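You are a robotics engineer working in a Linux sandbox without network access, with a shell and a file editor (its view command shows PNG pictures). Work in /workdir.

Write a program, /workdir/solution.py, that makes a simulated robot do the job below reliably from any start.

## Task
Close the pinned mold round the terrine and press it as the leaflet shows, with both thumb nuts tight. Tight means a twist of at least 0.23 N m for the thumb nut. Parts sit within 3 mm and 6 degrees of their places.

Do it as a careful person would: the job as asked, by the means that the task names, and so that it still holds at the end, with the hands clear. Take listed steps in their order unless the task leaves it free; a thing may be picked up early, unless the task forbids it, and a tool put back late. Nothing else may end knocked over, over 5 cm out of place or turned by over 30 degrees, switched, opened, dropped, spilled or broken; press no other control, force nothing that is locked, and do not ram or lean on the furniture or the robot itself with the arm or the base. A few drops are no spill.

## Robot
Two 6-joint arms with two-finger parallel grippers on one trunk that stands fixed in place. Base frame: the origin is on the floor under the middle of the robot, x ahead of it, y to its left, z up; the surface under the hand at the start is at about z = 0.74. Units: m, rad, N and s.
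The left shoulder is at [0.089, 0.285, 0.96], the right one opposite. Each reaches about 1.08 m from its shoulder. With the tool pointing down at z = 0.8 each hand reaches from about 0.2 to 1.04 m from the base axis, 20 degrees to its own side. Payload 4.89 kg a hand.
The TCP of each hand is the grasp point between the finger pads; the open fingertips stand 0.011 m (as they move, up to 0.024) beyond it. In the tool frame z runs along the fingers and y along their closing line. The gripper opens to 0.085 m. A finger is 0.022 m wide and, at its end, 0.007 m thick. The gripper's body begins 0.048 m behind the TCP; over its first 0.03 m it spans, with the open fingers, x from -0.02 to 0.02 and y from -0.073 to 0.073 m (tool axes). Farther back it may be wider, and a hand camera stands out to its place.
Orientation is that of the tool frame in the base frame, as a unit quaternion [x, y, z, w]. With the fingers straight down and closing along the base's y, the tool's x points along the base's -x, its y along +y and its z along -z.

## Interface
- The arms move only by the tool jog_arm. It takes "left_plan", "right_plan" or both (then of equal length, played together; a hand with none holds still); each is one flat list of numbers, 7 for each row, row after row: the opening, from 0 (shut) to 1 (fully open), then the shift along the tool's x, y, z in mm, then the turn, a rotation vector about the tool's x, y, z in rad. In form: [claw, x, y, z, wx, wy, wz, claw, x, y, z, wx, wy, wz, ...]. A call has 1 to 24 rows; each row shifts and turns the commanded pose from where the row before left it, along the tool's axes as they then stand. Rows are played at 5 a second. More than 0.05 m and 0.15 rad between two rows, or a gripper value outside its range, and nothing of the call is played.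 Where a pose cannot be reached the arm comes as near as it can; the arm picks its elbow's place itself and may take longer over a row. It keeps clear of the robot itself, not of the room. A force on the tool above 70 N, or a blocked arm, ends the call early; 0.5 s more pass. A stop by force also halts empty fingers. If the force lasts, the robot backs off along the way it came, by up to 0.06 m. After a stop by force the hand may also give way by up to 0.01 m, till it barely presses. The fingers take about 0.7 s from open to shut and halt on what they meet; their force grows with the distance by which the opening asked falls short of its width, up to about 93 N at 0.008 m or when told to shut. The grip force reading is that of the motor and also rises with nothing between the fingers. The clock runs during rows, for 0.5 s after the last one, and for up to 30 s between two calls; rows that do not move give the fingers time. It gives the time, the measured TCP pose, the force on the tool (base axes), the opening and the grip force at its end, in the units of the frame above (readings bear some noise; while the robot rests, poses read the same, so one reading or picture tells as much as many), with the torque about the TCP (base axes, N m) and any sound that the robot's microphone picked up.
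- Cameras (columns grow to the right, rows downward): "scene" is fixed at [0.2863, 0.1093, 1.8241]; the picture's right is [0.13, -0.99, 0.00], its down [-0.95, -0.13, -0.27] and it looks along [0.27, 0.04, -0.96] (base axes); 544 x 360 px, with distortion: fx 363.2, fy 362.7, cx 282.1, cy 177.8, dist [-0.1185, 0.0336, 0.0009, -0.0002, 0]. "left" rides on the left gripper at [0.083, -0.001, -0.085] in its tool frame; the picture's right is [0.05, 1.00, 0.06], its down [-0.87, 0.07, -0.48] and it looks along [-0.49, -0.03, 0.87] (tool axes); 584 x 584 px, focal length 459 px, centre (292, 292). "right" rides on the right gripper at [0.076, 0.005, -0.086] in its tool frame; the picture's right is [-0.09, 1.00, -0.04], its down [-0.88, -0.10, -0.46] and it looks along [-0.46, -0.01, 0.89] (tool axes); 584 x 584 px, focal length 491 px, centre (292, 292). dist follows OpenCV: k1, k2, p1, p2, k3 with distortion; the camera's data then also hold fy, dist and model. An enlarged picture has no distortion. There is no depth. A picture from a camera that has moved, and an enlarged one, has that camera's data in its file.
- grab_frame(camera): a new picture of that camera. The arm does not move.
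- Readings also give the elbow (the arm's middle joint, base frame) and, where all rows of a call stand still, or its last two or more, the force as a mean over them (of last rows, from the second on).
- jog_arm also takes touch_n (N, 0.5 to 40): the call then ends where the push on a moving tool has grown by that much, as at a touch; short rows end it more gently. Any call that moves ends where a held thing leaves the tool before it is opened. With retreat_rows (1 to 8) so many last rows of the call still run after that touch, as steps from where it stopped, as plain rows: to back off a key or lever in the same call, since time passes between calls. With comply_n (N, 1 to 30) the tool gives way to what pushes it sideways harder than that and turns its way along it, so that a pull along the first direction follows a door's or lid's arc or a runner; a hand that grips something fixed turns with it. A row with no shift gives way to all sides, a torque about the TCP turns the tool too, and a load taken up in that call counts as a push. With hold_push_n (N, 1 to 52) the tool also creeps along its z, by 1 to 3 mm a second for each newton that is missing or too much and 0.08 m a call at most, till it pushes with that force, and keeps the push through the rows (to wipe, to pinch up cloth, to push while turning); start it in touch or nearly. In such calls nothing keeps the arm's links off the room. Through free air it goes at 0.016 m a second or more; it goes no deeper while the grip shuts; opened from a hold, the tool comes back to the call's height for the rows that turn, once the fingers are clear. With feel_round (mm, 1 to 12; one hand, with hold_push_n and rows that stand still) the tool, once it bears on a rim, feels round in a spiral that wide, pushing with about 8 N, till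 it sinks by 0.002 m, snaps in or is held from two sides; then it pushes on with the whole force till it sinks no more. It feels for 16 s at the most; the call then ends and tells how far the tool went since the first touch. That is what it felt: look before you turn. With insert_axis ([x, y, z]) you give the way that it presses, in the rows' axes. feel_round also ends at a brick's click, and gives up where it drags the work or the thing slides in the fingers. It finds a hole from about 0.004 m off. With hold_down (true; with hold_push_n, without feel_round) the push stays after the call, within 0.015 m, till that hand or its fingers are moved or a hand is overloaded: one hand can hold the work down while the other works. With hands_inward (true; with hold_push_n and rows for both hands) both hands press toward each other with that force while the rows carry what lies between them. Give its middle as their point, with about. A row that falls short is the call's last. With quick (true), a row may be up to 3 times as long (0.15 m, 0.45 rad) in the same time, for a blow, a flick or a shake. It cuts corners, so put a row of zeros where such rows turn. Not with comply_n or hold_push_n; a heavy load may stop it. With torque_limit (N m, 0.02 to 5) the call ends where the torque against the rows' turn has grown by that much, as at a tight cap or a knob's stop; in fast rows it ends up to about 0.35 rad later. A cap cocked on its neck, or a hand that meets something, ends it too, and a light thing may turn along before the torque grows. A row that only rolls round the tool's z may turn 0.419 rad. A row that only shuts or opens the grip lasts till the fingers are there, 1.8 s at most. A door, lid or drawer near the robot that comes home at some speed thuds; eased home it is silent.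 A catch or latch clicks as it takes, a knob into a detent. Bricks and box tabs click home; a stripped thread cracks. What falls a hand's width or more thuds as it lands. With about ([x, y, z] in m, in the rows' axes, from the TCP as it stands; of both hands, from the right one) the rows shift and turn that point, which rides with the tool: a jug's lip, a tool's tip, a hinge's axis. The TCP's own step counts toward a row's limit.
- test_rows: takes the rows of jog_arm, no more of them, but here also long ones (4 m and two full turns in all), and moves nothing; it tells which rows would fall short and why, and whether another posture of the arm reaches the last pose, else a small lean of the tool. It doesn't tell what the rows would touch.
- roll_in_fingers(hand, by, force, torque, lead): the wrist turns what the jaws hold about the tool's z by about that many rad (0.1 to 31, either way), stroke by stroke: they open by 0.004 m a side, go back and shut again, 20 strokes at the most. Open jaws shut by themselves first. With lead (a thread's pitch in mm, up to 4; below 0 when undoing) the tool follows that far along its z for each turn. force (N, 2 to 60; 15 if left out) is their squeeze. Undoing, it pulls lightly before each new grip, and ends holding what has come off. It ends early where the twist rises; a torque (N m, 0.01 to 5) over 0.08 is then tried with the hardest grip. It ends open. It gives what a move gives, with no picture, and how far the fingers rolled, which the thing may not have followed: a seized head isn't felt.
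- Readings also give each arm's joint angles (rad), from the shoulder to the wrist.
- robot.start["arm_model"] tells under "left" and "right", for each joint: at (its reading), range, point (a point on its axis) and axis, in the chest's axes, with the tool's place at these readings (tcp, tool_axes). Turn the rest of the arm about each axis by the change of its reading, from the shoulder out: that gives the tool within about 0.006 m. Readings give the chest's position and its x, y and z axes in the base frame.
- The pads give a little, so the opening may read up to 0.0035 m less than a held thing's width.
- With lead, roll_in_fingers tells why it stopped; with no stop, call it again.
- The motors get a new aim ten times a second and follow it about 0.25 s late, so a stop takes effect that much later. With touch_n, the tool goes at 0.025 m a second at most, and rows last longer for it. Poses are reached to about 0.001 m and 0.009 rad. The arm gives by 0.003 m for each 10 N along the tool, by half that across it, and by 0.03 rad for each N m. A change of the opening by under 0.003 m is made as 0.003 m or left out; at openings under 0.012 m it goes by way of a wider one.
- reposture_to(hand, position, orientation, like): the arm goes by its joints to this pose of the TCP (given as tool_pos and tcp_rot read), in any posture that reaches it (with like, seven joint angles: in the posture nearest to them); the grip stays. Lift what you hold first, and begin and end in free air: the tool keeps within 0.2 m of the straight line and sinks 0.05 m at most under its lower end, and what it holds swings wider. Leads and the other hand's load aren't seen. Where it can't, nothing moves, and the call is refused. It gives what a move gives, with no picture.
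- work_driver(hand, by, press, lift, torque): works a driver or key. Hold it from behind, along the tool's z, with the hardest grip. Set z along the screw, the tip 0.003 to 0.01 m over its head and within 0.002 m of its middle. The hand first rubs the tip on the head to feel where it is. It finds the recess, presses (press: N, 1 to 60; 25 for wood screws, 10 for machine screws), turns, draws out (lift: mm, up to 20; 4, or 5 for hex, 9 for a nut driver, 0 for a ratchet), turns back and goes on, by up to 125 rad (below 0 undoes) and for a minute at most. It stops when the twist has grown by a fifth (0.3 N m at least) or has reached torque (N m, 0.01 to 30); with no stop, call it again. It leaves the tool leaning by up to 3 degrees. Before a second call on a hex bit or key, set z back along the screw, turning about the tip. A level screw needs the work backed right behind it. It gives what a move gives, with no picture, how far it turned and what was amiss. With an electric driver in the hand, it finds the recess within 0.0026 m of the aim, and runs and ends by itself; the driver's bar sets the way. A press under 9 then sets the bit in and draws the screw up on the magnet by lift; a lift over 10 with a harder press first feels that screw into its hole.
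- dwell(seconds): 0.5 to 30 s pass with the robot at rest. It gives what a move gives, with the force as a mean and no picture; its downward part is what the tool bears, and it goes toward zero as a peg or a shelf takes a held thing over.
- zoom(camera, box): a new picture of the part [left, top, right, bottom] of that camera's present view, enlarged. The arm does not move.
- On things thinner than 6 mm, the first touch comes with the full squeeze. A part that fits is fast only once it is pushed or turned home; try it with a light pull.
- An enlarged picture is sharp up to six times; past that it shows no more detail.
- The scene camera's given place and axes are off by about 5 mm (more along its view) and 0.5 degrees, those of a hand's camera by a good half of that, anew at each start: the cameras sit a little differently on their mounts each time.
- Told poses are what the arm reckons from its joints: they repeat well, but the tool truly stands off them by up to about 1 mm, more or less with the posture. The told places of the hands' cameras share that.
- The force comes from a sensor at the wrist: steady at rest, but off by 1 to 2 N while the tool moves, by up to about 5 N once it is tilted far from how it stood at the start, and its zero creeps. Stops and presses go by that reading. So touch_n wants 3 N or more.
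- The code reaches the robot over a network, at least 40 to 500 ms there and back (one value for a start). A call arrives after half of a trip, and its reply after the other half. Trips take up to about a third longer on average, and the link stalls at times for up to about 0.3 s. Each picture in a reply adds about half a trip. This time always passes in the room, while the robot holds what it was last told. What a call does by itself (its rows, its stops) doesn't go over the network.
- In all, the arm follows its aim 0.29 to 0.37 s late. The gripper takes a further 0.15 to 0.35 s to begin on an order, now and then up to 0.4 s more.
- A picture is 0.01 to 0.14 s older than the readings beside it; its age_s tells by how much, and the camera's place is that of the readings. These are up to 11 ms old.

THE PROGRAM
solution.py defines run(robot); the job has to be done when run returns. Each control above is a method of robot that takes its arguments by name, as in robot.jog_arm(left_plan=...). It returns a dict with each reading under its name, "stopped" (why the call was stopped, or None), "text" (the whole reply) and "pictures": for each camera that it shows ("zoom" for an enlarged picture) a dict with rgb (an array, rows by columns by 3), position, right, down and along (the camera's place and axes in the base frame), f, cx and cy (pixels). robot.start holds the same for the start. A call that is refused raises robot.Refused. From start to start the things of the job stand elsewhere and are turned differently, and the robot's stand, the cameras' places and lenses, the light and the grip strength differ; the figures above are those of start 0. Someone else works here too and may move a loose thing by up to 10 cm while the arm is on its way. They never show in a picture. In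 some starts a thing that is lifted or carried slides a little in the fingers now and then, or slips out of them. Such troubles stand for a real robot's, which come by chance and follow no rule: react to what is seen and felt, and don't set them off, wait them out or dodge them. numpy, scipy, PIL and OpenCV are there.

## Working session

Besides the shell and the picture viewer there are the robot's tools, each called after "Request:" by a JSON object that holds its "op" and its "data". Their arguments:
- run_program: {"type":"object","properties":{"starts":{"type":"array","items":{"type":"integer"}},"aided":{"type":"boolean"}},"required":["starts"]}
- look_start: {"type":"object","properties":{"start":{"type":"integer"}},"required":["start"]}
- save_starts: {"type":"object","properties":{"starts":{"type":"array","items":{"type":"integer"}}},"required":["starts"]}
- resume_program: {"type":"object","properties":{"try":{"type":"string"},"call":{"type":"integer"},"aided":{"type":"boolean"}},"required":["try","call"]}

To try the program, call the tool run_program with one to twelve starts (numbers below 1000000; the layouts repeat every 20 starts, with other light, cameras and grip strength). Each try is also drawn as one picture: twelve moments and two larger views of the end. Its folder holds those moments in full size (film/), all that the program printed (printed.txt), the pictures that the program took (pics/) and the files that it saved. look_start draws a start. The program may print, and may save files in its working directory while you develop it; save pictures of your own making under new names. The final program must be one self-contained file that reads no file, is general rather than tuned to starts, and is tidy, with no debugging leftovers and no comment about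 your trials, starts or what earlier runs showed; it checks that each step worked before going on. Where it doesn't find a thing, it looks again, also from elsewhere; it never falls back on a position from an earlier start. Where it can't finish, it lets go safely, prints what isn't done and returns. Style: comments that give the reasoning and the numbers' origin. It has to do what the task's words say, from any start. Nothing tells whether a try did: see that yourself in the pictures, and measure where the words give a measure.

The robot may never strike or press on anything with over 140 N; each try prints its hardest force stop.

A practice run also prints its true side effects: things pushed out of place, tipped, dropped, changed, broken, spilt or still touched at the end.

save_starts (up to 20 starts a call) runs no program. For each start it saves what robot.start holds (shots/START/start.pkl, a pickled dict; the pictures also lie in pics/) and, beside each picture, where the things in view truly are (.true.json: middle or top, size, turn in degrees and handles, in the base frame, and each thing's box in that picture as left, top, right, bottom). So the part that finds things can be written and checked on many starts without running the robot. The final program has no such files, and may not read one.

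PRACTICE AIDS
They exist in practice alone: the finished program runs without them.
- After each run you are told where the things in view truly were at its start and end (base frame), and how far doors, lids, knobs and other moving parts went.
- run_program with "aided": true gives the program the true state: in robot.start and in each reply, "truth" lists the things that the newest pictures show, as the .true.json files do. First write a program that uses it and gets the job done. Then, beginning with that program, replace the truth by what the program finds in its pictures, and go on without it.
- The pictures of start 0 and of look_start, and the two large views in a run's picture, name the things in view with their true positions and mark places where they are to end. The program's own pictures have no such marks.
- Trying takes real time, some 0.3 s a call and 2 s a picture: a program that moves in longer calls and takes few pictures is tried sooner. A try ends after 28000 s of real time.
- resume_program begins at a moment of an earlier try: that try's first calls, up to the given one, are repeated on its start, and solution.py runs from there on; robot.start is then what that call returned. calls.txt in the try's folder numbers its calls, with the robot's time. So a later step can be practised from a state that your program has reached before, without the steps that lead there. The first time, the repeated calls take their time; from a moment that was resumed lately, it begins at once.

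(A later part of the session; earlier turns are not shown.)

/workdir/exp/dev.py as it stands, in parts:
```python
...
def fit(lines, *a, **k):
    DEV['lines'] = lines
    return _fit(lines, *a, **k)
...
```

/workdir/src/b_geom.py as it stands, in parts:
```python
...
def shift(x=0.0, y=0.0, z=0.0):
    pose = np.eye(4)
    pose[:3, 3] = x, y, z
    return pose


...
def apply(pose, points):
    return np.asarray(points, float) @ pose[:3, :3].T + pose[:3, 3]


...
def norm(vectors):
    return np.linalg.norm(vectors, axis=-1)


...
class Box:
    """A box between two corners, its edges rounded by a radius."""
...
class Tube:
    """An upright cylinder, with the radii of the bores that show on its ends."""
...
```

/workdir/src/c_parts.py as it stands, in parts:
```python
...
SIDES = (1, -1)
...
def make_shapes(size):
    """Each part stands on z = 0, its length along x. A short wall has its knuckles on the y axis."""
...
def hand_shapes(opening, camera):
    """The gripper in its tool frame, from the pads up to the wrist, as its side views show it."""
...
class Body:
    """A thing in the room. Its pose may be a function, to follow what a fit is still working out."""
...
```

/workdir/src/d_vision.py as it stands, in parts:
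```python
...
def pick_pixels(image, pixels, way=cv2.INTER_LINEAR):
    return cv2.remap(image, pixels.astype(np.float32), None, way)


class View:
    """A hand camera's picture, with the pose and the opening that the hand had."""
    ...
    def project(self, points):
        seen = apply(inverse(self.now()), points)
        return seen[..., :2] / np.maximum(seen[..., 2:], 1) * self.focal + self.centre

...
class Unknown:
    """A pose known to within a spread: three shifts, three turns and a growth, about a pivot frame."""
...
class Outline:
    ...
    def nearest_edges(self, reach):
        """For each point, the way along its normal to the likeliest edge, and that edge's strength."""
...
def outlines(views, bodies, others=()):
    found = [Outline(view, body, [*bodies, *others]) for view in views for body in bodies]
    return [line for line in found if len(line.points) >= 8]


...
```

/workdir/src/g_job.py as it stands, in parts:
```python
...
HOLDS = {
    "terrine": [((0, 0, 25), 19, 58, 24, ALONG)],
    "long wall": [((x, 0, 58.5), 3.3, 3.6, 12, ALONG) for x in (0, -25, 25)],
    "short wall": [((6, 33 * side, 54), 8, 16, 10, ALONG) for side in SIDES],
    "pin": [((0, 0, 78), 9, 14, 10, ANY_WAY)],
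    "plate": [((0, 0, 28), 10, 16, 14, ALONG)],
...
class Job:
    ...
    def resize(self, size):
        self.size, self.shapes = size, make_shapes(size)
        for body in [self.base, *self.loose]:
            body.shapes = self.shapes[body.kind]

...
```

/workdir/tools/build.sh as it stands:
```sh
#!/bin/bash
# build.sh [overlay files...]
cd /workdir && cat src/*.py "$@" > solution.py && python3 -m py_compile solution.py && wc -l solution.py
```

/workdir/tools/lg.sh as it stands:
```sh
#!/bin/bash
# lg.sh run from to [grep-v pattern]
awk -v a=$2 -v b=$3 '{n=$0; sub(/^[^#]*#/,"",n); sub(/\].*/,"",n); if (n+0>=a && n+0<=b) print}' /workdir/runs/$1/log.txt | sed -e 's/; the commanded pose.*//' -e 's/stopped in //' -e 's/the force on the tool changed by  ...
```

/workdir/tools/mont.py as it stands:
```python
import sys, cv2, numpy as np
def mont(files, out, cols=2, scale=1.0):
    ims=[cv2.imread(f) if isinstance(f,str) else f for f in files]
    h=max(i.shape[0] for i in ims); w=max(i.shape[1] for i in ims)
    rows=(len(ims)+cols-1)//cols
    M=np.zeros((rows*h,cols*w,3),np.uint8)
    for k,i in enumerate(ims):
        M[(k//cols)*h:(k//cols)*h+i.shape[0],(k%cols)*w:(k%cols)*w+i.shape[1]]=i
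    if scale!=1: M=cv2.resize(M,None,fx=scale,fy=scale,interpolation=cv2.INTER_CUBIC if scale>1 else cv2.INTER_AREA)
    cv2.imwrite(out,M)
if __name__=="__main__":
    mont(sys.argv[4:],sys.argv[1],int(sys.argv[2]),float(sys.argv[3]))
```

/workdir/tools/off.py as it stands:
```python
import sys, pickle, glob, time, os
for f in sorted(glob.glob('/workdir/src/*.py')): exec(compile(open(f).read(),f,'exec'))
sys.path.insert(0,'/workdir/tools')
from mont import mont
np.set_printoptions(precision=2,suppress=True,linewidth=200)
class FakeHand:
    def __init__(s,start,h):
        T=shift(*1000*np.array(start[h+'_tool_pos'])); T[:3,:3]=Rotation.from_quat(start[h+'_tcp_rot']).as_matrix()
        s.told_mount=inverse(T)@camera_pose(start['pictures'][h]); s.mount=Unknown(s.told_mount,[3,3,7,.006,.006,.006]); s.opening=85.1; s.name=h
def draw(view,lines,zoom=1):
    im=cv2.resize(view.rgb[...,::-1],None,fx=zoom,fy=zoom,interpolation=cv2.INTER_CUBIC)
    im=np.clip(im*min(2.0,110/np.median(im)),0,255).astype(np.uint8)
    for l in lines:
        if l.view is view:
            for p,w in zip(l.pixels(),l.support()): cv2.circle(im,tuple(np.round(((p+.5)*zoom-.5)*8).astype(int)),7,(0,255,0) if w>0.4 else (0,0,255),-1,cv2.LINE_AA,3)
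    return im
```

View /workdir/runs/011_start9/film.png

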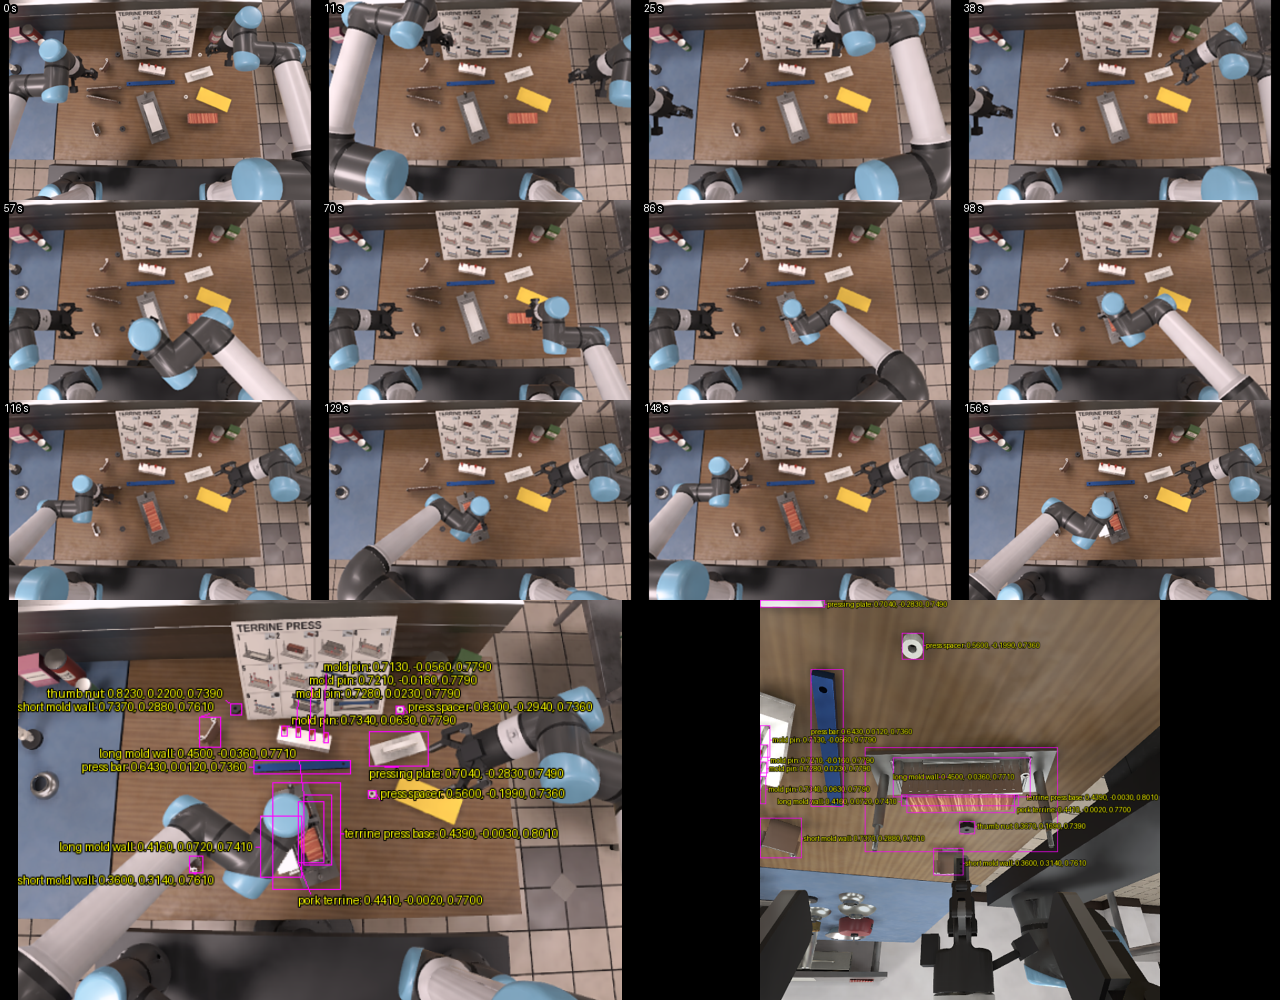

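```bash
cd /workdir/runs/011_start1 && ls o3[3-5]*; python3 - <<'EOF'
import cv2,numpy as np
a=cv2.imread('o349_mnut.jpg'); b=cv2.imread('o340_rnut.jpg'); c=cv2.imread('o335_inut.jpg')
cv2.imwrite('/workdir/v/a.png',np.hstack([a,b]))
EOF
```

```text
o335_inut.jpg
o338_rnut.jpg
o340_rnut.jpg
o346_mnut.jpg
o349_mnut.jpg
```

View /workdir/v/a.png

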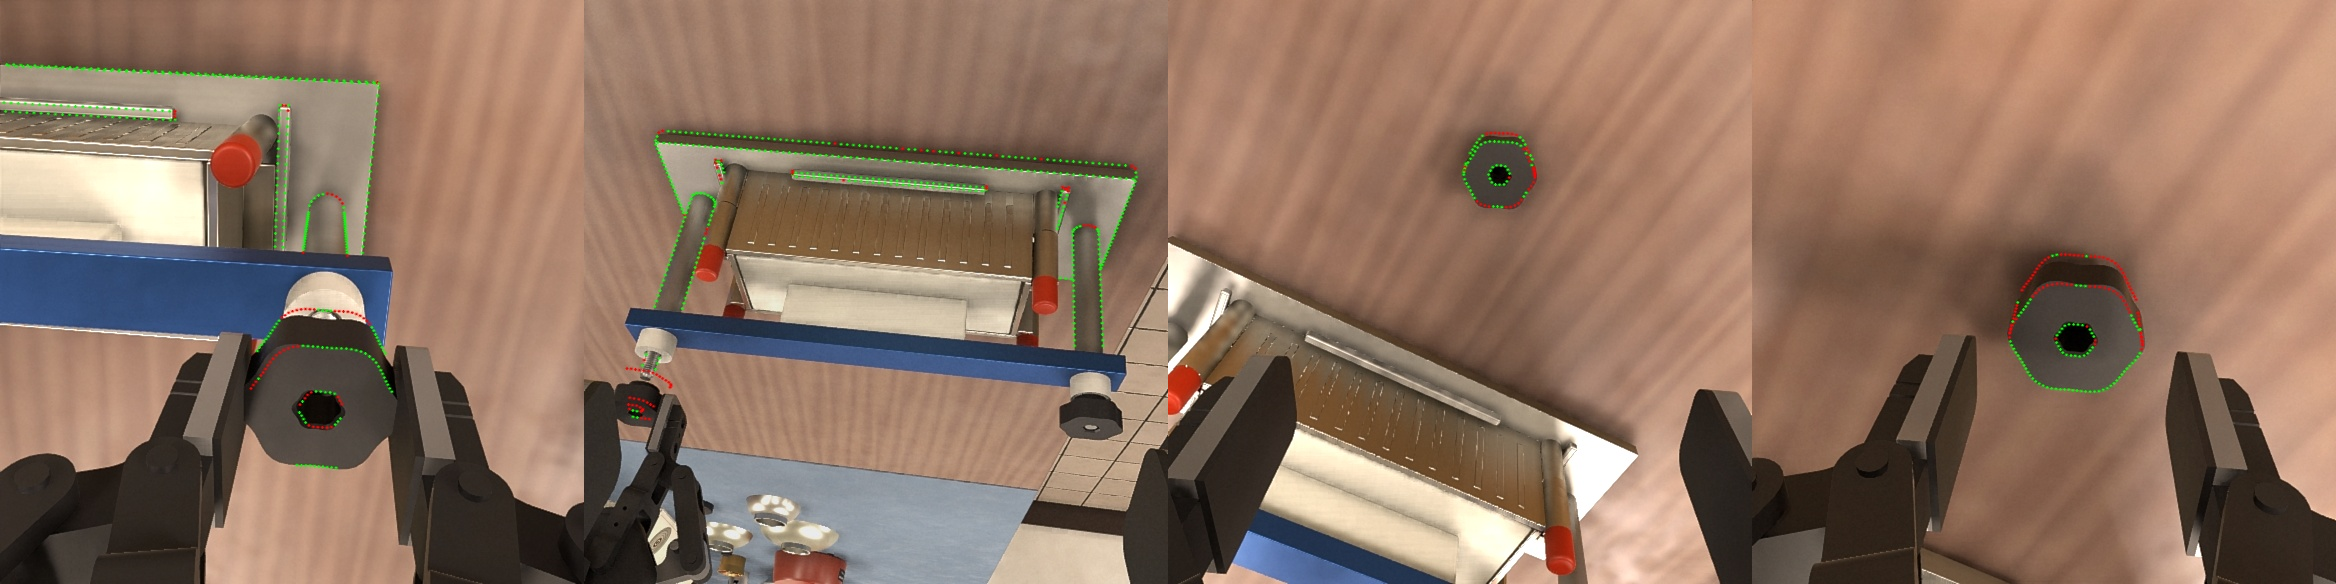

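```bash
cd /workdir/tools && cat >> off.py <<'EOF'
import json, types
def records(run):
    d=f'/workdir/runs/{run}'; files={}
    for j in sorted(glob.glob(d+'/pics/*_zoom.json')):
        m=json.load(open(j)); files[(tuple(m['position']),m['f'],m['age_s'])]=j[:-4]+'png'
    out=[]
    with open(d+'/rec.pkl','rb') as f:
        while True:
            try: r=pickle.load(f)
            except EOFError: break
            for v in r['views']: p=v['pic']; v['file']=files.get((tuple(float(x) for x in p['position']),p['f'],p['age_s']))
            r['run']=run; out.append(r)
    return out
def mkview(v,hand=None):
    H=hand or types.SimpleNamespace(told_mount=v['told'],mount=Unknown(v['mount'],[3,3,7,.006,.006,.006]),name=v['h'])
    H.opening=v['opening']
    V=View(dict(v['pic'],rgb=cv2.imread(v['file'])[...,::-1]),H); V.error=Unknown(v['error'],0); V.truth=v['truth']
    return V
EOF
cat > t1.py <<'EOF'
from off import *
ims=[]
for run in ('011_start1','011_start3','011_start4'):
    R=records(run); print(len(R),sum(v['file'] is None for r in R for v in r['views']))
    for r in R:
        if r['tag']=='mnut':
            V=mkview(r['views'][1]); c=V.project(apply(r['bodies'][1][1],[0,0,8]))
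            im=cv2.getRectSubPix(V.rgb[...,::-1].copy(),(90,90),tuple(map(float,c)))
            ims.append(cv2.resize(((im/255.)**.55*255).astype(np.uint8),None,fx=3,fy=3,interpolation=cv2.INTER_CUBIC)[::-1,::-1])
mont(ims[::2][:6],'/workdir/v/a.png',6,1)
EOF
python3 t1.py; du -sh ../runs/011_start1; df -h /workdir | tail -1
```

```text
80 0
86 0
86 0
89M	../runs/011_start1
/dev/vda        252G  3.3G   78G   5% /
```

View /workdir/v/a.png

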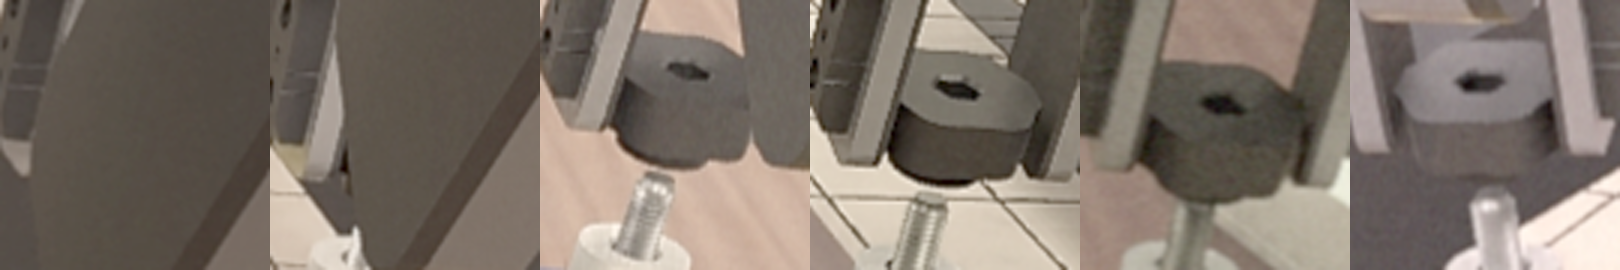

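```bash
cd /workdir/tools && cat > tune.py <<'EOF'
from off import *
def mk(size):
    def box(x0, x1, y0, y1, z0, z1, radius=0.3, creases=True):
        return Box(size * np.array([x0, y0, z0]), size * np.array([x1, y1, z1]), size * max(radius,0), creases)
    def tube(x, y, girth, z0, z1, bores=(), radius=0.0, lobes=0.0):
        return Tube(*size * np.array([x, y, girth, z0, z1]), size * np.array(bores), size * max(radius,0), lobes)
    return box,tube
def base(b,t,p):
    s=[b(-145,145,-55,55,0,p['top'],p['r']),b(-p['px'],p['px'],-p['py'],p['py'],8,p['pad'],p['pr'])]
    for side in SIDES:
        s+=[b(-60,60,p['l0']*side,p['l1']*side,8,p['lz'],p['rr']),b(p['s0']*side,p['s1']*side,-45,45,8,p['sz'],p['rr']),t(127*side,0,p['post'],p['top'],p['sh']),t(127*side,0,p['stud'],99,p['st'],radius=p['sr'])]
        s+=[t(96.5*side,34*o,p['hole'],p['top'],p['top']) for o in SIDES]
    return s
M={'nut':(dict(g=15.4,l=.04,hr=10,hh=3,bore=4.6),lambda b,t,p:[t(0,0,p['g'],p['hh'],17,[p['bore']],lobes=p['l']),t(0,0,p['hr'],0,p['hh']+2)]),
 'terrine':(dict(r=3,x=82.5,y=29,h=48),lambda b,t,p:[b(-p['x'],p['x'],-p['y'],p['y'],0,p['h'],p['r'],False)]),
 'pin':(dict(sh=68,r=2,g=7,sg=2.5,tr=.8,z0=0),lambda b,t,p:[t(0,0,p['sg'],p['z0'],p['sh']+2,radius=p['tr']),t(0,0,p['g'],p['sh'],86,radius=p['r'])]),
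 'spacer':(dict(g=11,bore=4.6,h=12),lambda b,t,p:[t(0,0,p['g'],0,p['h'],[p['bore']])]),
 'plate':(dict(h=8,r=.8,x=55,y=8,rr=.8,H=38),lambda b,t,p:[b(-84,84,-31,31,0,p['h'],p['r']),b(-p['x'],p['x'],-p['y'],p['y'],6,p['H'],p['rr'])]),
 'bar':(dict(r=.3,hole=4.5,y=12),lambda b,t,p:[b(-145,145,-p['y'],p['y'],0,12,p['r'])]+[t(127*s,0,p['hole'],12,12) for s in SIDES]),
 'long wall':(dict(x=88.5,y=1.8,r=.3,k=30.5,bore=4.2,h=62),lambda b,t,p:[b(-p['x'],p['x'],-p['y'],p['y'],0,p['h'],p['r'])]+[t(96.5*s,0,7,0,p['k'],[p['bore']]) for s in SIDES]),
 'base':(dict(top=10,r=0.01,px=84.5,py=31.5,pad=16,pr=.6,l0=36.6,l1=40.4,lz=13,rr=.5,s0=104.5,s1=108.3,sz=13,post=8,sh=102,stud=3.9,st=142,sr=1.2,hole=3.2),base)}
runs=sys.argv[2:]
for kind in sys.argv[1].split(','):
    p,f=M[kind]; items=[]
    for run in runs:
        for r in records(run):
            tags=('iterrine','ilong wall') if kind=='base' else ('r'+kind,'i'+kind,'m'+kind) if kind!='nut' else ('rnut',)
            if r['tag'] in tags and len(r['views'])==2: items.append(r)
    items=items[::max(1,len(items)//14)]
    for r in items:
        r['V']=[mkview(v) for v in r['views']]; sh=make_shapes(r['size']); r['pose']=[P for k,P in r['bodies'] if k==kind][0]
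        r['others']=[Body(k,sh[k],P) for k,P in r['placed']+[('base',r['base'])]+[b for b in r['loose'] if b[0]=='rack'] if not(k==kind and norm(P[:3,3]-r['pose'][:3,3])<8)]
        if r['tag'][0]!='r': r['others'].append(Body('hand',hand_shapes(r['V'][0].opening,r['views'][0]['told'][:3,3]),r['V'][0].tool))
    def score(p,keep=False):
        tot=[]
        for r in items:
            U=Unknown(r['pose'],[1,1,1,.01,.01,.1],shift(z=HOLDS[kind][0][0][2]) if kind in HOLDS else None); L=outlines(r['V'],[Body(kind,f(*mk(r['size']),p),U)],r['others'])
            if not L: continue
            fit(L,[U],(2,1.5,1,1) if keep else (1.5,1)); tot+=[np.mean(w*np.exp(-.5*(d/.9)**2)) for d,w in (l.nearest_edges(1.0) for l in L)]
            if keep: r['pose']=U()
        return np.mean(tot)
    score(p,True); best=s0=score(p)
    for st in (.8,.4,.2):
        for k in p:
            for sg in (1,-1):
                moved=False
                while True:
                    q=dict(p); q[k]+=sg*st*(.03 if k=='l' else 1); s=score(q)
                    if s>best+1e-3: best,p,moved=s,q,True
                    else: break
                if moved: break
        score(p,True); best=score(p)
    print(kind,len(items),round(s0,3),'->',round(best,3),{k:round(v,3) for k,v in p.items()},flush=True)
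EOF
(python3 tune.py "nut,terrine,pin,spacer,plate,bar,long wall" 011_start1 011_start3 011_start4 010_start0 2>&1 | tail -12) ; 
```

```text
Traceback (most recent call last):
  File "/workdir/tools/tune.py", line 26, in <module>
    for r in records(run):
             ~~~~~~~^^^^^
  File "/workdir/tools/off.py", line 23, in records
    with open(d+'/rec.pkl','rb') as f:
         ~~~~^^^^^^^^^^^^^^^^^^^
FileNotFoundError: [Errno 2] No such file or directory: '/workdir/runs/010_start0/rec.pkl'
```

```bash
cd /workdir/tools && export OMP_NUM_THREADS=1 OPENBLAS_NUM_THREADS=1; (timeout 550 python3 tune.py base 011_start1 011_start3 011_start4 011_start9 > /tmp/tb.txt 2>&1 &) ; timeout 550 python3 tune.py "nut,terrine,pin,spacer,plate,bar,long wall" 011_start1 011_start3 011_start4 011_start9 2>&1 | tail -12; sleep 20; cat /tmp/tb.txt
```

```text
nut 6 0.47 -> 0.728 {'g': 16.0, 'l': 0.058, 'hr': 10, 'hh': 6.2, 'bore': 4.2}
terrine 18 0.601 -> 0.633 {'r': 3.8, 'x': 82.5, 'y': 29, 'h': 48.2}
Traceback (most recent call last):
  File "/workdir/tools/tune.py", line 31, in <module>
    r['V']=[mkview(v) for v in r['views']]; sh=make_shapes(r['size']); r['pose']=[P for k,P in r['bodies'] if k==kind][0]
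                                                                                 ~~~~~~~~~~~~~~~~~~~~~~~~~~~~~~~~~~~~~^^^
IndexError: list index out of range
```

```bash
cd /workdir/tools && export OMP_NUM_THREADS=1 OPENBLAS_NUM_THREADS=1; sed -i "s/if r\['tag'\] in tags and len(r\['views'\])==2:/if r['tag'] in tags and len(r['views'])==2 and any(k==kind for k,_ in r['bodies']):/" tune.py; timeout 550 python3 tune.py "pin,spacer,plate,bar,long wall" 011_start1 011_start3 011_start4 011_start9 2>&1 | tail -12; cat /tmp/tb.txt
cat > t2.py <<'EOF'
from off import *
ims=[]
for run in ('011_start1','011_start3','011_start4'):
    for r in records(run):
        if r['tag']=='rnut' and len(r['views'])==2:
            V=mkview(r['views'][1]); s=r['size']
            X,Y=np.meshgrid(np.arange(-25,25,.2),np.arange(-25,25,.2))
            im=pick_pixels(V.rgb[...,::-1].copy(),V.project(apply(r['bodies'][0][1],np.stack([X,Y,0*X+17],-1)*s)),cv2.INTER_CUBIC)
            im=np.clip((im/255.)**.6*300,0,255).astype(np.uint8)
            for rad in (4,16): cv2.circle(im,(125,125),rad*5,(0,255,0),1,cv2.LINE_AA)
            ims.append(im)
mont(ims,'/workdir/v/a.png',6,1)
EOF
python3 t2.py
```

```text
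pin 17 0.677 -> 0.715 {'sh': 67.2, 'r': 1.6, 'g': 6.8, 'sg': 2.5, 'tr': 1.0, 'z0': 0}
spacer 25 0.745 -> 0.746 {'g': 11, 'bore': 4.6, 'h': 12}
plate 12 0.682 -> 0.702 {'h': 7.8, 'r': 0.6, 'x': 54.8, 'y': 8, 'rr': 1.6, 'H': 38}
bar 12 0.823 -> 0.87 {'r': 1.3, 'hole': 4.3, 'y': 12}
long wall 16 0.701 -> 0.718 {'x': 89.3, 'y': 1.8, 'r': -0.5, 'k': 30.5, 'bore': 4.2, 'h': 61.6}
base 11 0.726 -> 0.77 {'top': 9.6, 'r': 0.01, 'px': 84.5, 'py': 33.1, 'pad': 16, 'pr': 0.6, 'l0': 37.2, 'l1': 40.4, 'lz': 13.4, 'rr': -0.3, 's0': 104.5, 's1': 108.3, 'sz': 13.6, 'post': 7.8, 'sh': 102, 'stud': 3.9, 'st': 142, 'sr': 1.2, 'hole': 3.2}
```

View /workdir/v/a.png

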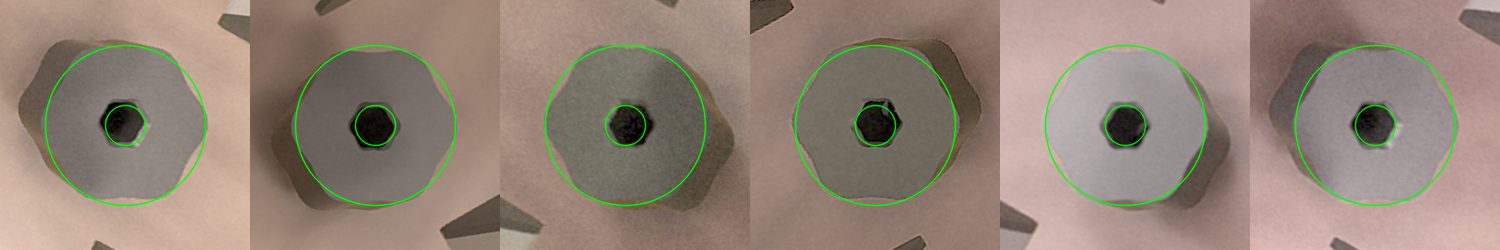

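```bash
cd /workdir/tools && export OMP_NUM_THREADS=1 OPENBLAS_NUM_THREADS=1; sed -i "s/else ('rnut',)/else ('mnut',)/; s/dict(g=15.4,l=.04,hr=10,hh=3,bore=4.6)/dict(g=15.6,l=.055,hr=10,hh=5,bore=4.6)/; s/(2,1.5,1,1) if keep/(4,3,2,2,1.5,1,1) if keep/" tune.py; python3 tune.py nut 011_start3 011_start4; sed -i "s/else ('mnut',)/else ('mnut','rnut','inut')/" tune.py;  python3 tune.py nut 011_start3; cd ..; grep -h -E 'open_to 0' runs/011_start[134]/log.txt | awk '{print $(NF-5),$(NF-4),$(NF-3)}' | grep -o '\b3[0-9]\.[0-9]' | tr '\n' ' '; grep -h CAL runs/011*/log.txt | cut -c1-80; for s in 1 3 4; do tools/lg.sh 011_start$s 0 999 | grep -E 'INSPECT|miss' | sed -e "s/{'centre.*foot_top_z'://" -e 's/ba[0-9]*:0\.[0-9]* //' | awk '/miss/{m=m" "$3$4$5; next} {print $0, "|", m; m=""}' | cut -c1-210; done
```

```text
nut 8 0.435 -> 0.579 {'g': 16.0, 'l': 0.055, 'hr': 8.4, 'hh': 6.2, 'bore': 4.4}
nut 8 0.505 -> 0.631 {'g': 16.0, 'l': 0.055, 'hr': 8.4, 'hh': 6.0, 'bore': 4.4}
34.0 34.0 32.0 32.0 30.4 30.4 [  55.0 #43] CAL size 1.0698 base [447.71 -16.36 748.61] [  -0.    0. 3085.] [ar
[  55.3 #43] CAL size 0.9991 base [ 509.46 -118.13  747.89] [  -2.   -0. 3086.] 
[  61.4 #43] CAL size 0.9497 base [456.94  56.73 736.79] [   -0.     0. -2657.] 
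[  66.0 #43] CAL size 0.9935 base [438.6   -2.79 728.97] [   -0.     0. -2801.] 
[#61] INSPECT terrine [0.2 0.05 -0.27] [11 5 -1] te121:0.45 ba681:0.73 te134:0.68 want foot 764.2  [0.766, 0.817]} |  [0.544.21] [0.71-1.64]
[#81] INSPECT long wall [-0.26 -0.57 -0.4 ] [-9 -3 3] lo145:0.75 ba556:0.75 lo254:0.70 want foot 756.8  [0.76, 0.826]} |  [110.01] [1.13-0.18]
[#102] INSPECT long wall [0.35 -0.34 -0.32] [-3 3 -1] lo207:0.78 ba545:0.76 lo182:0.71 want foot 758.7  [0.76, 0.826]} |  [0.7310.36] [0.910.03]
[#128] INSPECT short wall [-0.28 -0.11 0.49] [-5 -2 4] sh222:0.65 ba524:0.76 sh180:0.69 want foot 759.3  [0.76, 0.826]} |  [0.570.44] [2.1266.41] [1.7769.78] [0.5870.19] [0.910.45]
[#149] INSPECT short wall [-0.06 0.23 0.22] [-0 1 3] sh250:0.61 ba517:0.75 sh151:0.61 want foot 758.6  [0.76, 0.826]} |  [0.9470.26] [0.580.81]
[#170] INSPECT pin [0.3 0.25 -0.1 ] [-5 2 0] pi23:0.72 ba496:0.72 pi20:0.73 want foot 752.4  [0.753, 0.845]} |  [1.175.11] [1.11-0.62]
[#190] INSPECT pin [-0.03 0.33 -0.21] [-5 -3 0] pi23:0.86 ba493:0.72 pi20:0.80 want foot 752.6  [0.753, 0.845]} |  [0.8276.88] [0.8-0.33]
[#210] INSPECT pin [-0.53 0.23 0.01] [-2 -8 0] pi23:0.67 ba495:0.72 pi20:0.73 want foot 752.7  [0.753, 0.845]} |  [0.7574.79] [1.950.45]
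[#230] INSPECT pin [0.12 0.18 -0.19] [-2 -1 0] pi23:0.74 ba497:0.72 pi20:0.82 want foot 752.7  [0.753, 0.845]} |  [1.0276.56] [0.2-0.38]
[#249] INSPECT plate [0.21 0.21 -0 ] [1 2 -0] pl241:0.80 ba495:0.71 pl171:0.71 want foot 816.2  [0.817, 0.858]} |  [0.3812.37] [0.66-1.88]
[#268] INSPECT bar [-0.19 -0.04 0.5 ] [2 -1 6] ba180:0.88 ba441:0.72 ba251:0.89 want foot 857.1  [0.858, 0.871]} |  [146.5] [0.940.14]
[#287] INSPECT spacer [0.75 0.21 0.77] [2 1 -0] sp98:0.81 ba439:0.72 sp25:0.77 want foot 869.7  [0.871, 0.884]} |  [1.0932.35] [1.21-1.32]
[#306] INSPECT spacer [-0.47 0.5 0.56] [2 -5 -1] sp72:0.78 ba434:0.72 sp39:0.86 want foot 870.3  [0.871, 0.884]} |  [0.8333.85] [0.750.65]
[#335] INSPECT nut [0.19 0.14 0.3 ] [-6 2 37] nu122:0.48 ba411:0.73 nu21:0.31 want foot 882.8  [0.884, 0.902]} |  [1.6122.44] [0.5421.63]
[#371] INSPECT nut [-0.12 -0.24 0.37] [-4 1 143] nu142:0.15 ba420:0.77 nu68:0.08 want foot 883.5  [0.884, 0.902]} |  [0.8519.49]
[#64] INSPECT terrine [0.6 0.45 -1 ] [-4 -4 1] te129:0.78 ba659:0.75 te126:0.67 want foot 764.2  [0.764, 0.812]} |  [1.743.55] [1.183.32] [0.42-1.16]
[#84] INSPECT long wall [0.27 0.32 -0.63] [8 1 5] lo247:0.81 ba519:0.68 lo251:0.63 want foot 757.6  [0.758, 0.82]} |  [0.828.92] [0.77-0.6]
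[#109] INSPECT long wall [0.34 0.24 -0.81] [8 -0 -2] lo260:0.75 ba514:0.69 lo172:0.70 want foot 757.8  [0.758, 0.82]} |  [1.79.62] [2.249.78] [0.8910.2] [1.46-0.96]
[#128] INSPECT short wall [0.11 -0.23 0.34] [-0 2 5] sh191:0.67 ba501:0.70 sh150:0.65 want foot 757.6  [0.758, 0.82]} |  [0.3765.9] [0.280.96]
[#173] INSPECT short wall [0.25 -0.49 0.51] [-3 -3 0] sh189:0.71 ba477:0.70 sh167:0.56 want foot 757.1  [0.758, 0.82]} |  [0.6966.11] [1.5659.96] [2.1164.07] [0.7963.33] [0.9462.18] [0.9266.29] [1.5362.18] [1.0
[#192] INSPECT pin [-0.08 0.26 0.08] [-1 -0 0] pi21:0.80 ba476:0.70 pi18:0.88 want foot 751.8  [0.752, 0.838]} |  [0.3471.84] [0.27-0.27]
[#211] INSPECT pin [-0.13 0.33 -0.21] [-5 2 -0] pi21:0.81 ba478:0.70 pi18:0.76 want foot 752.0  [0.752, 0.838]} |  [0.671.26] [1.35-0.18]
[#230] INSPECT pin [-0.16 0.15 -0.29] [-2 -0 -0] pi21:0.74 ba478:0.70 pi18:0.80 want foot 752.0  [0.752, 0.838]} |  [1.0671.99] [0.64-0.28]
[#249] INSPECT pin [0.32 0.05 -0.17] [-2 6 0] pi21:0.75 ba474:0.70 pi20:0.83 want foot 751.6  [0.752, 0.838]} |  [0.971.83] [1.94-0.14]
[#269] INSPECT plate [0.21 -0.16 -0.41] [2 2 -6] pl246:0.79 ba487:0.76 pl170:0.82 want foot 812.2  [0.812, 0.85]} |  [0.5511.38] [0.92-0.85]
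[#288] INSPECT bar [-0.58 -0.55 0.11] [5 -1 -1] ba141:0.76 ba436:0.76 ba269:0.93 want foot 850.0  [0.85, 0.862]} |  [0.5744.26] [1.11-0.57]
[#308] INSPECT spacer [0.86 0.66 0.54] [2 -2 -0] sp65:0.86 ba420:0.72 sp39:0.80 want foot 862.1  [0.862, 0.874]} |  [0.8731.3] [0.78-2.35]
[#328] INSPECT spacer [-0.18 0.52 0.47] [1 3 0] sp74:0.77 ba424:0.76 sp40:0.85 want foot 862.1  [0.862, 0.874]} |  [0.3932.11] [0.130.43]
[#357] INSPECT nut [0.05 0.25 0.39] [7 -7 -84] nu127:0.39 ba374:0.76 nu78:0.58 want foot 872.9  [0.874, 0.891]} |  [1.1121.62]
[#390] INSPECT nut [-0.27 0.25 0.65] [-0 -5 129] nu76:0.30 ba359:0.71 nu81:0.63 want foot 873.7  [0.874, 0.891]} |  [0.5920.45]
[#61] INSPECT terrine [-0.43 -0.4 0.27] [-3 -14 2] te154:0.57 ba659:0.68 te128:0.48 want foot 751.7  [0.752, 0.798]} |  [12.96] [0.59-0.01]
[#81] INSPECT long wall [-0.24 0.09 -0.23] [6 3 -4] lo267:0.61 ba532:0.72 lo251:0.70 want foot 746.2  [0.747, 0.806]} |  [0.739.17] [0.450]
[#100] INSPECT long wall [0.01 0.67 -0.08] [3 -1 -6] lo260:0.74 ba531:0.71 lo171:0.76 want foot 745.1  [0.747, 0.806]} |  [0.969.26] [0.62-0.82]
[#127] INSPECT short wall [-0.05 -0.05 0.66] [-3 -4 3] sh196:0.66 ba502:0.73 sh151:0.68 want foot 746.5  [0.747, 0.806]} |  [1.8963.53] [0.4463.23] [0.959.33] [0.5863.52] [0.220.02]
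[#147] INSPECT short wall [0.67 -0.35 0.18] [-9 -7 0] sh193:0.59 ba487:0.73 sh151:0.63 want foot 746.1  [0.747, 0.806]} |  [0.7862.64] [0.820.17]
[#166] INSPECT pin [0.06 -0.5 0.16] [6 3 -0] pi22:0.74 ba483:0.72 pi18:0.78 want foot 740.7  [0.741, 0.823]} |  [0.968.48] [1.42-0.13]
[#191] INSPECT pin [0.57 0.62 0.21] [-10 9 0] pi22:0.76 ba486:0.72 pi18:0.81 want foot 740.2  [0.741, 0.823]} |  [1.9367.59] [2.0867.76] [1.5669.53] [1.820.63]
[#226] INSPECT pin [0.88 0.15 0.22] [3 11 -0] pi22:0.80 ba485:0.73 pi18:0.78 want foot 740.6  [0.741, 0.823]} |  [0.8469.57] [0.622.37] [1.416.54] [0.522.29] [1.45.85] [0.362.05] [0.46.79] [0.362.23] [1.156.3] 
[#246] INSPECT pin [-0.49 0.27 0.28] [-4 -8 0] pi22:0.80 ba503:0.69 pi18:0.77 want foot 741.4  [0.741, 0.823]} |  [0.8768.98] [0.470.23]
[#265] INSPECT plate [0.13 -0.27 -0.03] [8 7 -1] pl283:0.73 ba504:0.69 pl195:0.57 want foot 797.0  [0.798, 0.834]} |  [1.0611.87] [0.94-2.36]
[#285] INSPECT bar [0.05 -0.04 0.43] [-22 -1 3] ba147:0.82 ba433:0.73 ba270:0.77 want foot 832.8  [0.834, 0.846]} |  [0.7142.23] [0.640.52]
[#307] INSPECT spacer [-0.03 0.04 1.15] [-2 -1 0] sp65:0.78 ba427:0.68 sp39:0.60 want foot 844.4  [0.846, 0.857]} |  [2.0233.61] [0.730.09] [0.680.63]
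[#327] INSPECT spacer [0.05 0.36 0.48] [7 -9 -0] sp85:0.73 ba440:0.70 sp56:0.74 want foot 843.7  [0.846, 0.857]} |  [0.7730.51] [0.480.64]
[#363] INSPECT nut [0.37 -0.32 -0.22] [-1 -2 -29] nu91:0.17 ba405:0.74 nu81:0.21 want foot 855.7  [0.737, 0.753]} |  [0.8819.47]
[#390] INSPECT nut [-0.17 0.1 0.33] [-10 6 180] nu105:0.49 ba415:0.71 nu85:0.45 want foot 855.2  [0.857, 0.873]} |  [1.0818.96]
```

```bash
cd /workdir
tools/lg.sh 011_start3 138 170 'STOP|miss' | sed -e 's/dbase.*dheld/dheld/' -e 's/ba[0-9]*:.*//' -e 's/ w .*\(True\)/ T/' -e 's/ w [0-9.]* *$//'| cut -c1-170; cd runs/011_start3; ls o14*; 
```

```text
[#138] measure short wall dheld [0.52 -0.34 0.05] [1 -7 -2] OFF [-1.14 -0.7 90.56] [-4 -9 3] 
[#139] go l [606 -157 895] err [-0.45 -0.07 -0.53] [1 -2 -6] F [1.4 -1.5 -1.7]
[#141] measure short wall dheld [0.13 -0.02 -0.23] [0 -1 -1] OFF [0.5 -0.09 66.11] [2 -4 -6] 
[#142] feel l [607 -157 891] err [0.71 -0.52 2.44] [8 -1 1] F [0.6 -1.7 1.4]
[#143] feel l [607 -156 889] err [0.92 0.05 64.48] [14 -1 1] F [1.2 -0.7 0.1] T
[#144] go l [605 -156 893] err [-0.79 0.28 -0.18] [-7 1 -1] F [1 -1.8 -1.7]
[#146] measure short wall dheld [0.13 0.05 -0.22] [-16 0 -9] OFF [-1.66 0.41 64.07] [5 3 12] 
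[#147] go l [606 -156 892] err [0.34 -0.17 -0.61] [-2 -3 -3] F [1.1 -1.2 -1.2]
[#149] measure short wall dheld [0 0.01 -0.01] [0 -0 -0] OFF [0.62 -0.21 63.33] [-2 -3 -5] 
[#150] feel l [607 -157 892] err [0.31 -0.33 5.29] [-2 -3 -4] F [0.8 -1.7 -0.6] T
[#151] go l [606 -156 895] err [-0.28 0.37 -0.32] [-1 9 4] F [1.1 -1.2 -1.8]
[#153] measure short wall dheld [0.01 0.01 0 ] [1 1 -1] OFF [-0.75 0.22 66.29] [-3 9 5] 
[#154] feel l [606 -158 891] err [-0.2 -0.59 2.94] [2 2 5] F [0.6 -1.1 -1.1] T
[#155] go l [606 -155 895] err [-0.83 0.91 -0.26] [-6 -2 -4] F [0.8 -1.8 -1.6]
[#157] measure short wall dheld [0.06 0 -0.08] [2 -1 0] OFF [-0.26 0.36 65.54] [-8 -4 -2] 
[#158] feel l [607 -156 890] err [0.66 -0.37 1.95] [8 0 -3] F [0.8 -0.9 2.5]
[#159] feel l [607 -156 889] err [0.77 -0.2 65.03] [16 -2 -0] F [1.3 -1.8 0.7] T
[#160] go l [606 -156 893] err [-0.19 0.63 -0.54] [-8 1 -2] F [-0.1 -1.6 -1 ]
[#162] measure short wall dheld [0.15 0.02 -0.27] [-4 -0 -6] OFF [-0.71 0.32 64.09] [-5 1 5] 
[#163] feel l [605 -156 887] err [-0.35 0.09 -0.03] [-4 0 4] F [0.5 -1.6 -1.6]
[#164] feel l [605 -157 861] err [-0.83 -0.94 36.94] [-2 0 5] F [0.9 -1.4 -1.1] T
[#165] go l [607 -156 865] err [0.12 0.22 -0.02] [-4 2 -4] F [0.8 -1.5 -1.3]
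[#167] measure short wall dheld [-0.4 0.08 0.69] [3 9 -2] OFF [0.16 0.13 36.06] [-6 10 -5] 
[#168] feel l [607 -156 857] err [-0.12 0.35 -0.21] [2 -3 4] F [0.4 -1.5 -1.7]
[#169] feel l [606 -157 829] err [-0.56 -0.26 5.65] [3 1 -2] F [0.7 -1 -0.1] T
[#170] open_to 23.0 -> 22.4 F [1.2 -1.1 -0.9]
o141_mshortwall.jpg
o146_mshortwall.jpg
o149_mshortwall.jpg
```

```bash
cd /workdir/tools && cat > t3.py <<'EOF'
from off import *
ims=[]
for run in ('011_start3','011_start1','011_start4'):
    for r in records(run):
        if (r['tag']=='mshort wall' and run=='011_start3' and r['n']==149):
            V=mkview(r['views'][0]); ims.append(V.rgb[...,::-1].copy())
        if r['tag']=='ishort wall' and len(r['placed'])==5 and run!='011_start4':
            V=mkview(r['views'][0]); s=r['size']
            X,Y=np.meshgrid(np.arange(-146,146,.5),np.arange(-146,146,.5))
            X,Y=np.meshgrid(np.arange(-58.4,58.4,.2)[:584]-10,np.arange(-58.4,58.4,.2)[:584])
            im=pick_pixels(V.rgb[...,::-1].copy(),V.project(apply(r['bodies'][1][1],np.stack([X,Y,0*X+62],-1)*s)),cv2.INTER_CUBIC)
            ims.append(im)
mont(ims,'/workdir/v/a.png',3,1)
EOF
python3 t3.py
```

```text
(no output)
```

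View /workdir/v/a.png

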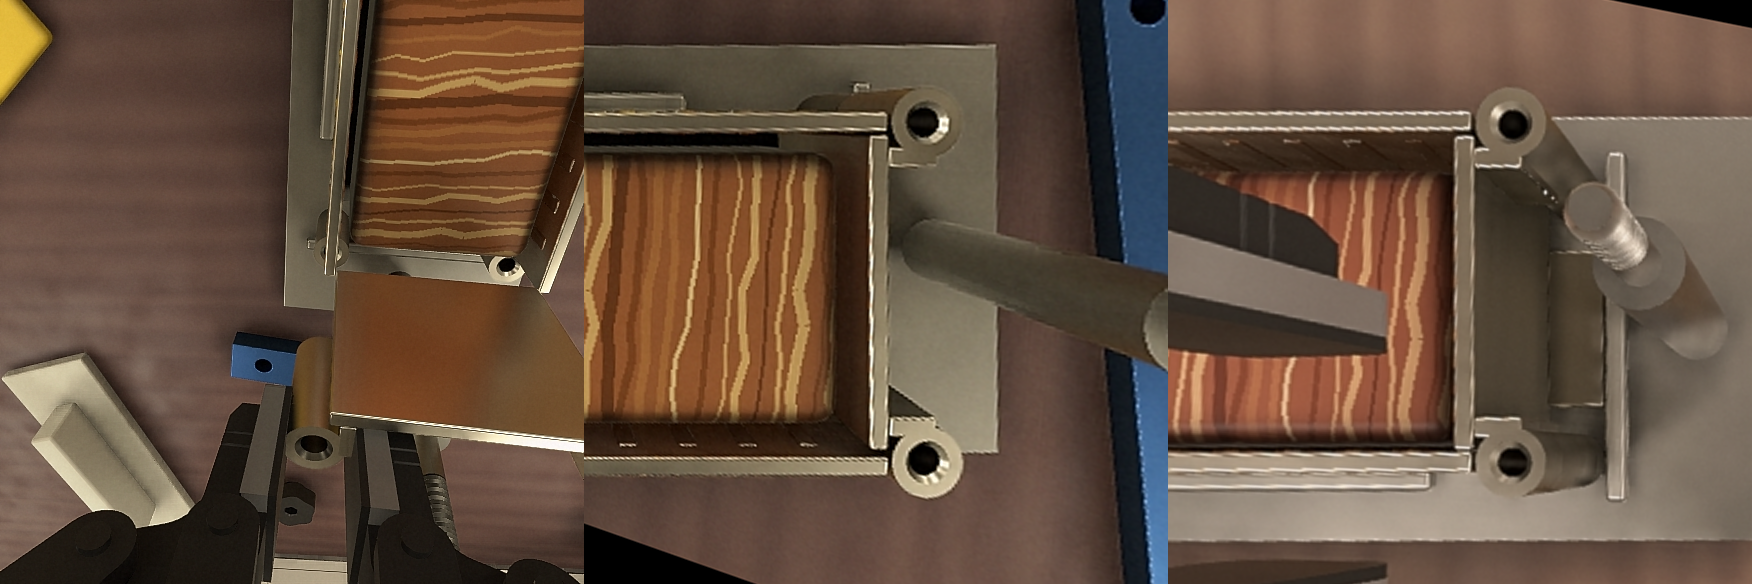

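```bash
cd /workdir && cat > exp/nut1.py <<'EOF'

def run(robot):
    np.set_printoptions(precision=3, suppress=True)
    S = robot.start
    name = min(("left", "right"), key=lambda h: S[h + "_tool_pos"][2])
    def jog(rows, **k):
        r = robot.jog_arm(**{name + "_plan": [float(x) for row in rows for x in row]}, **k)
        extra = [l for l in r['text'].split('\n') if 'heard' in l]
        print(r[name + "_joint angles"][-1], r[name + "_moment"], r[name + "_wrist_force"], r[name + "_opening"], (r["stopped"] or "")[:60], extra)
    jog([[0, 0, 0, 0, 0, 0, 0]] * 3)
    for i in range(16):
        jog([[0, 0, 0, 0, 0, 0, 0.015 if i < 6 else 0.04]] + [[0, 0, 0, 0, 0, 0, 0]] * 2)
    jog([[0.5, 0, 0, 0, 0, 0, 0]] * 3)
EOF
tools/build.sh exp/nut1.py
```

```text
903 solution.py
```

Request:
{"op": "resume_program", "data": {"try": "011_start3", "call": 352}}

```text
start 3: the program ran to its end; ended at 714 s after 18 calls; force stops 0; side effects: the hand isn't clear of press base; picture: runs/012_start3/film.png
truly, at the start (base frame, m): terrine press base middle [0.509, -0.118, 0.819], turned 177.0 degrees; pork terrine middle [0.466, -0.328, 0.781], turned -29.0 degrees; long mold wall middle [0.571, 0.292, 0.779], turned -83.0 degrees; long mold wall middle [0.664, 0.305, 0.779], turned -70.0 degrees; short mold wall middle [0.496, 0.257, 0.779], turned -104.0 degrees; short mold wall middle [0.591, 0.063, 0.779], turned 104.0 degrees; mold pin middle [0.766, 0.161, 0.797], turned -70.0 degrees; mold pin middle [0.781, 0.124, 0.797], turned -70.0 degrees; mold pin middle [0.795, 0.087, 0.797], turned -70.0 degrees; mold pin middle [0.808, 0.049, 0.797], turned -70.0 degrees; pressing plate middle [0.785, -0.306, 0.767], turned -162.0 degrees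; press bar middle [0.706, -0.067, 0.754], turned -98.0 degrees; press spacer middle [0.668, 0.039, 0.754], turned 54.0 degrees; press spacer middle [0.899, -0.278, 0.754], turned -108.0 degrees; thumb nut middle [0.813, -0.18, 0.757], turned -160.0 degrees; thumb nut middle [0.746, 0.287, 0.757], turned 113.0 degrees
truly, at the end (base frame, m): terrine press base middle [0.507, -0.12, 0.819], turned 176.0 degrees; long mold wall middle [0.505, -0.154, 0.789], turned -4.0 degrees; long mold wall middle [0.51, -0.086, 0.789], turned -4.0 degrees; short mold wall middle [0.413, -0.113, 0.789], turned 175.0 degrees; short mold wall middle [0.601, -0.127, 0.789], turned -4.0 degrees; mold pin middle [0.409, -0.147, 0.795], turned -66.0 degrees; mold pin middle [0.606, -0.093, 0.795], turned -63.0 degrees; mold pin middle [0.414, -0.079, 0.795], turned -63.0 degrees; mold pin middle [0.602, -0.161, 0.795], turned -65.0 degrees; pressing plate middle [0.507, -0.12, 0.831], turned 176.0 degrees; press bar middle [0.508, -0.119, 0.856], turned 176.0 degrees; press spacer middle [0.381, -0.11, 0.868], turned 58.0 degrees; press spacer middle [0.633, -0.128, 0.868], turned -96.0 degrees; thumb nut middle [0.381, -0.111, 0.883], turned -127.0 degrees; thumb nut middle [0.746, 0.287, 0.757], turned 113.0 degrees; small yellow board middle [0.554, -0.379, 0.753], turned -53.0 degrees
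0.995 [0.31, -0.36, 0.27] [2.2, 1.1, -0.1] 0.0314  []
1.0 [0.27, 0.25, 0.19] [-1.6, -3.9, 3.1] 0.0314  []
1.012 [1.02, -0.47, 0.14] [-4.7, -4.0, 3.7] 0.0314  []
1.025 [0.18, 0.26, 0.22] [-2.3, -3.1, 3.2] 0.0314  []
1.04 [-0.38, 0.35, 0.2] [-1.7, -1.6, 2.2] 0.0314  []
1.058 [0.44, 0.06, 0.29] [-6.8, -1.8, 5.9] 0.0307  []
1.072 [0.99, -0.4, 0.39] [-3.2, 0.2, 0.2] 0.0307  []
1.11 [-0.53, 0.58, 0.43] [-1.9, 2.2, 0.3] 0.0307  []
1.148 [0.72, -0.73, 0.56] [-2.6, -1.3, -0.4] 0.0307  []
1.189 [0.38, -0.02, 0.48] [-8.3, -2.5, 7.9] 0.0314  []
1.222 [-0.28, 0.61, 0.51] [-6.1, 0.0, 6.8] 0.0314  []
1.26 [0.04, 0.35, 0.8] [2.7, 3.6, -1.6] 0.0314  []
1.3 [-0.42, 0.67, 0.71] [-3.5, 2.1, 2.4] 0.0314  []
1.337 [-0.3, 0.75, 0.72] [-1.8, 2.6, 2.3] 0.0314  []
1.379 [-0.39, 0.81, 0.78] [-2.4, 2.7, 2.1] 0.0314  []
1.415 [0.21, 0.14, 0.95] [1.9, 5.0, 0.5] 0.0314  []
1.457 [0.53, -0.36, 0.88] [0.8, 3.9, 0.0] 0.0314  []
1.457 [0.06, 0.04, -0.01] [0.1, -0.2, 0.1] 0.0429  []
```

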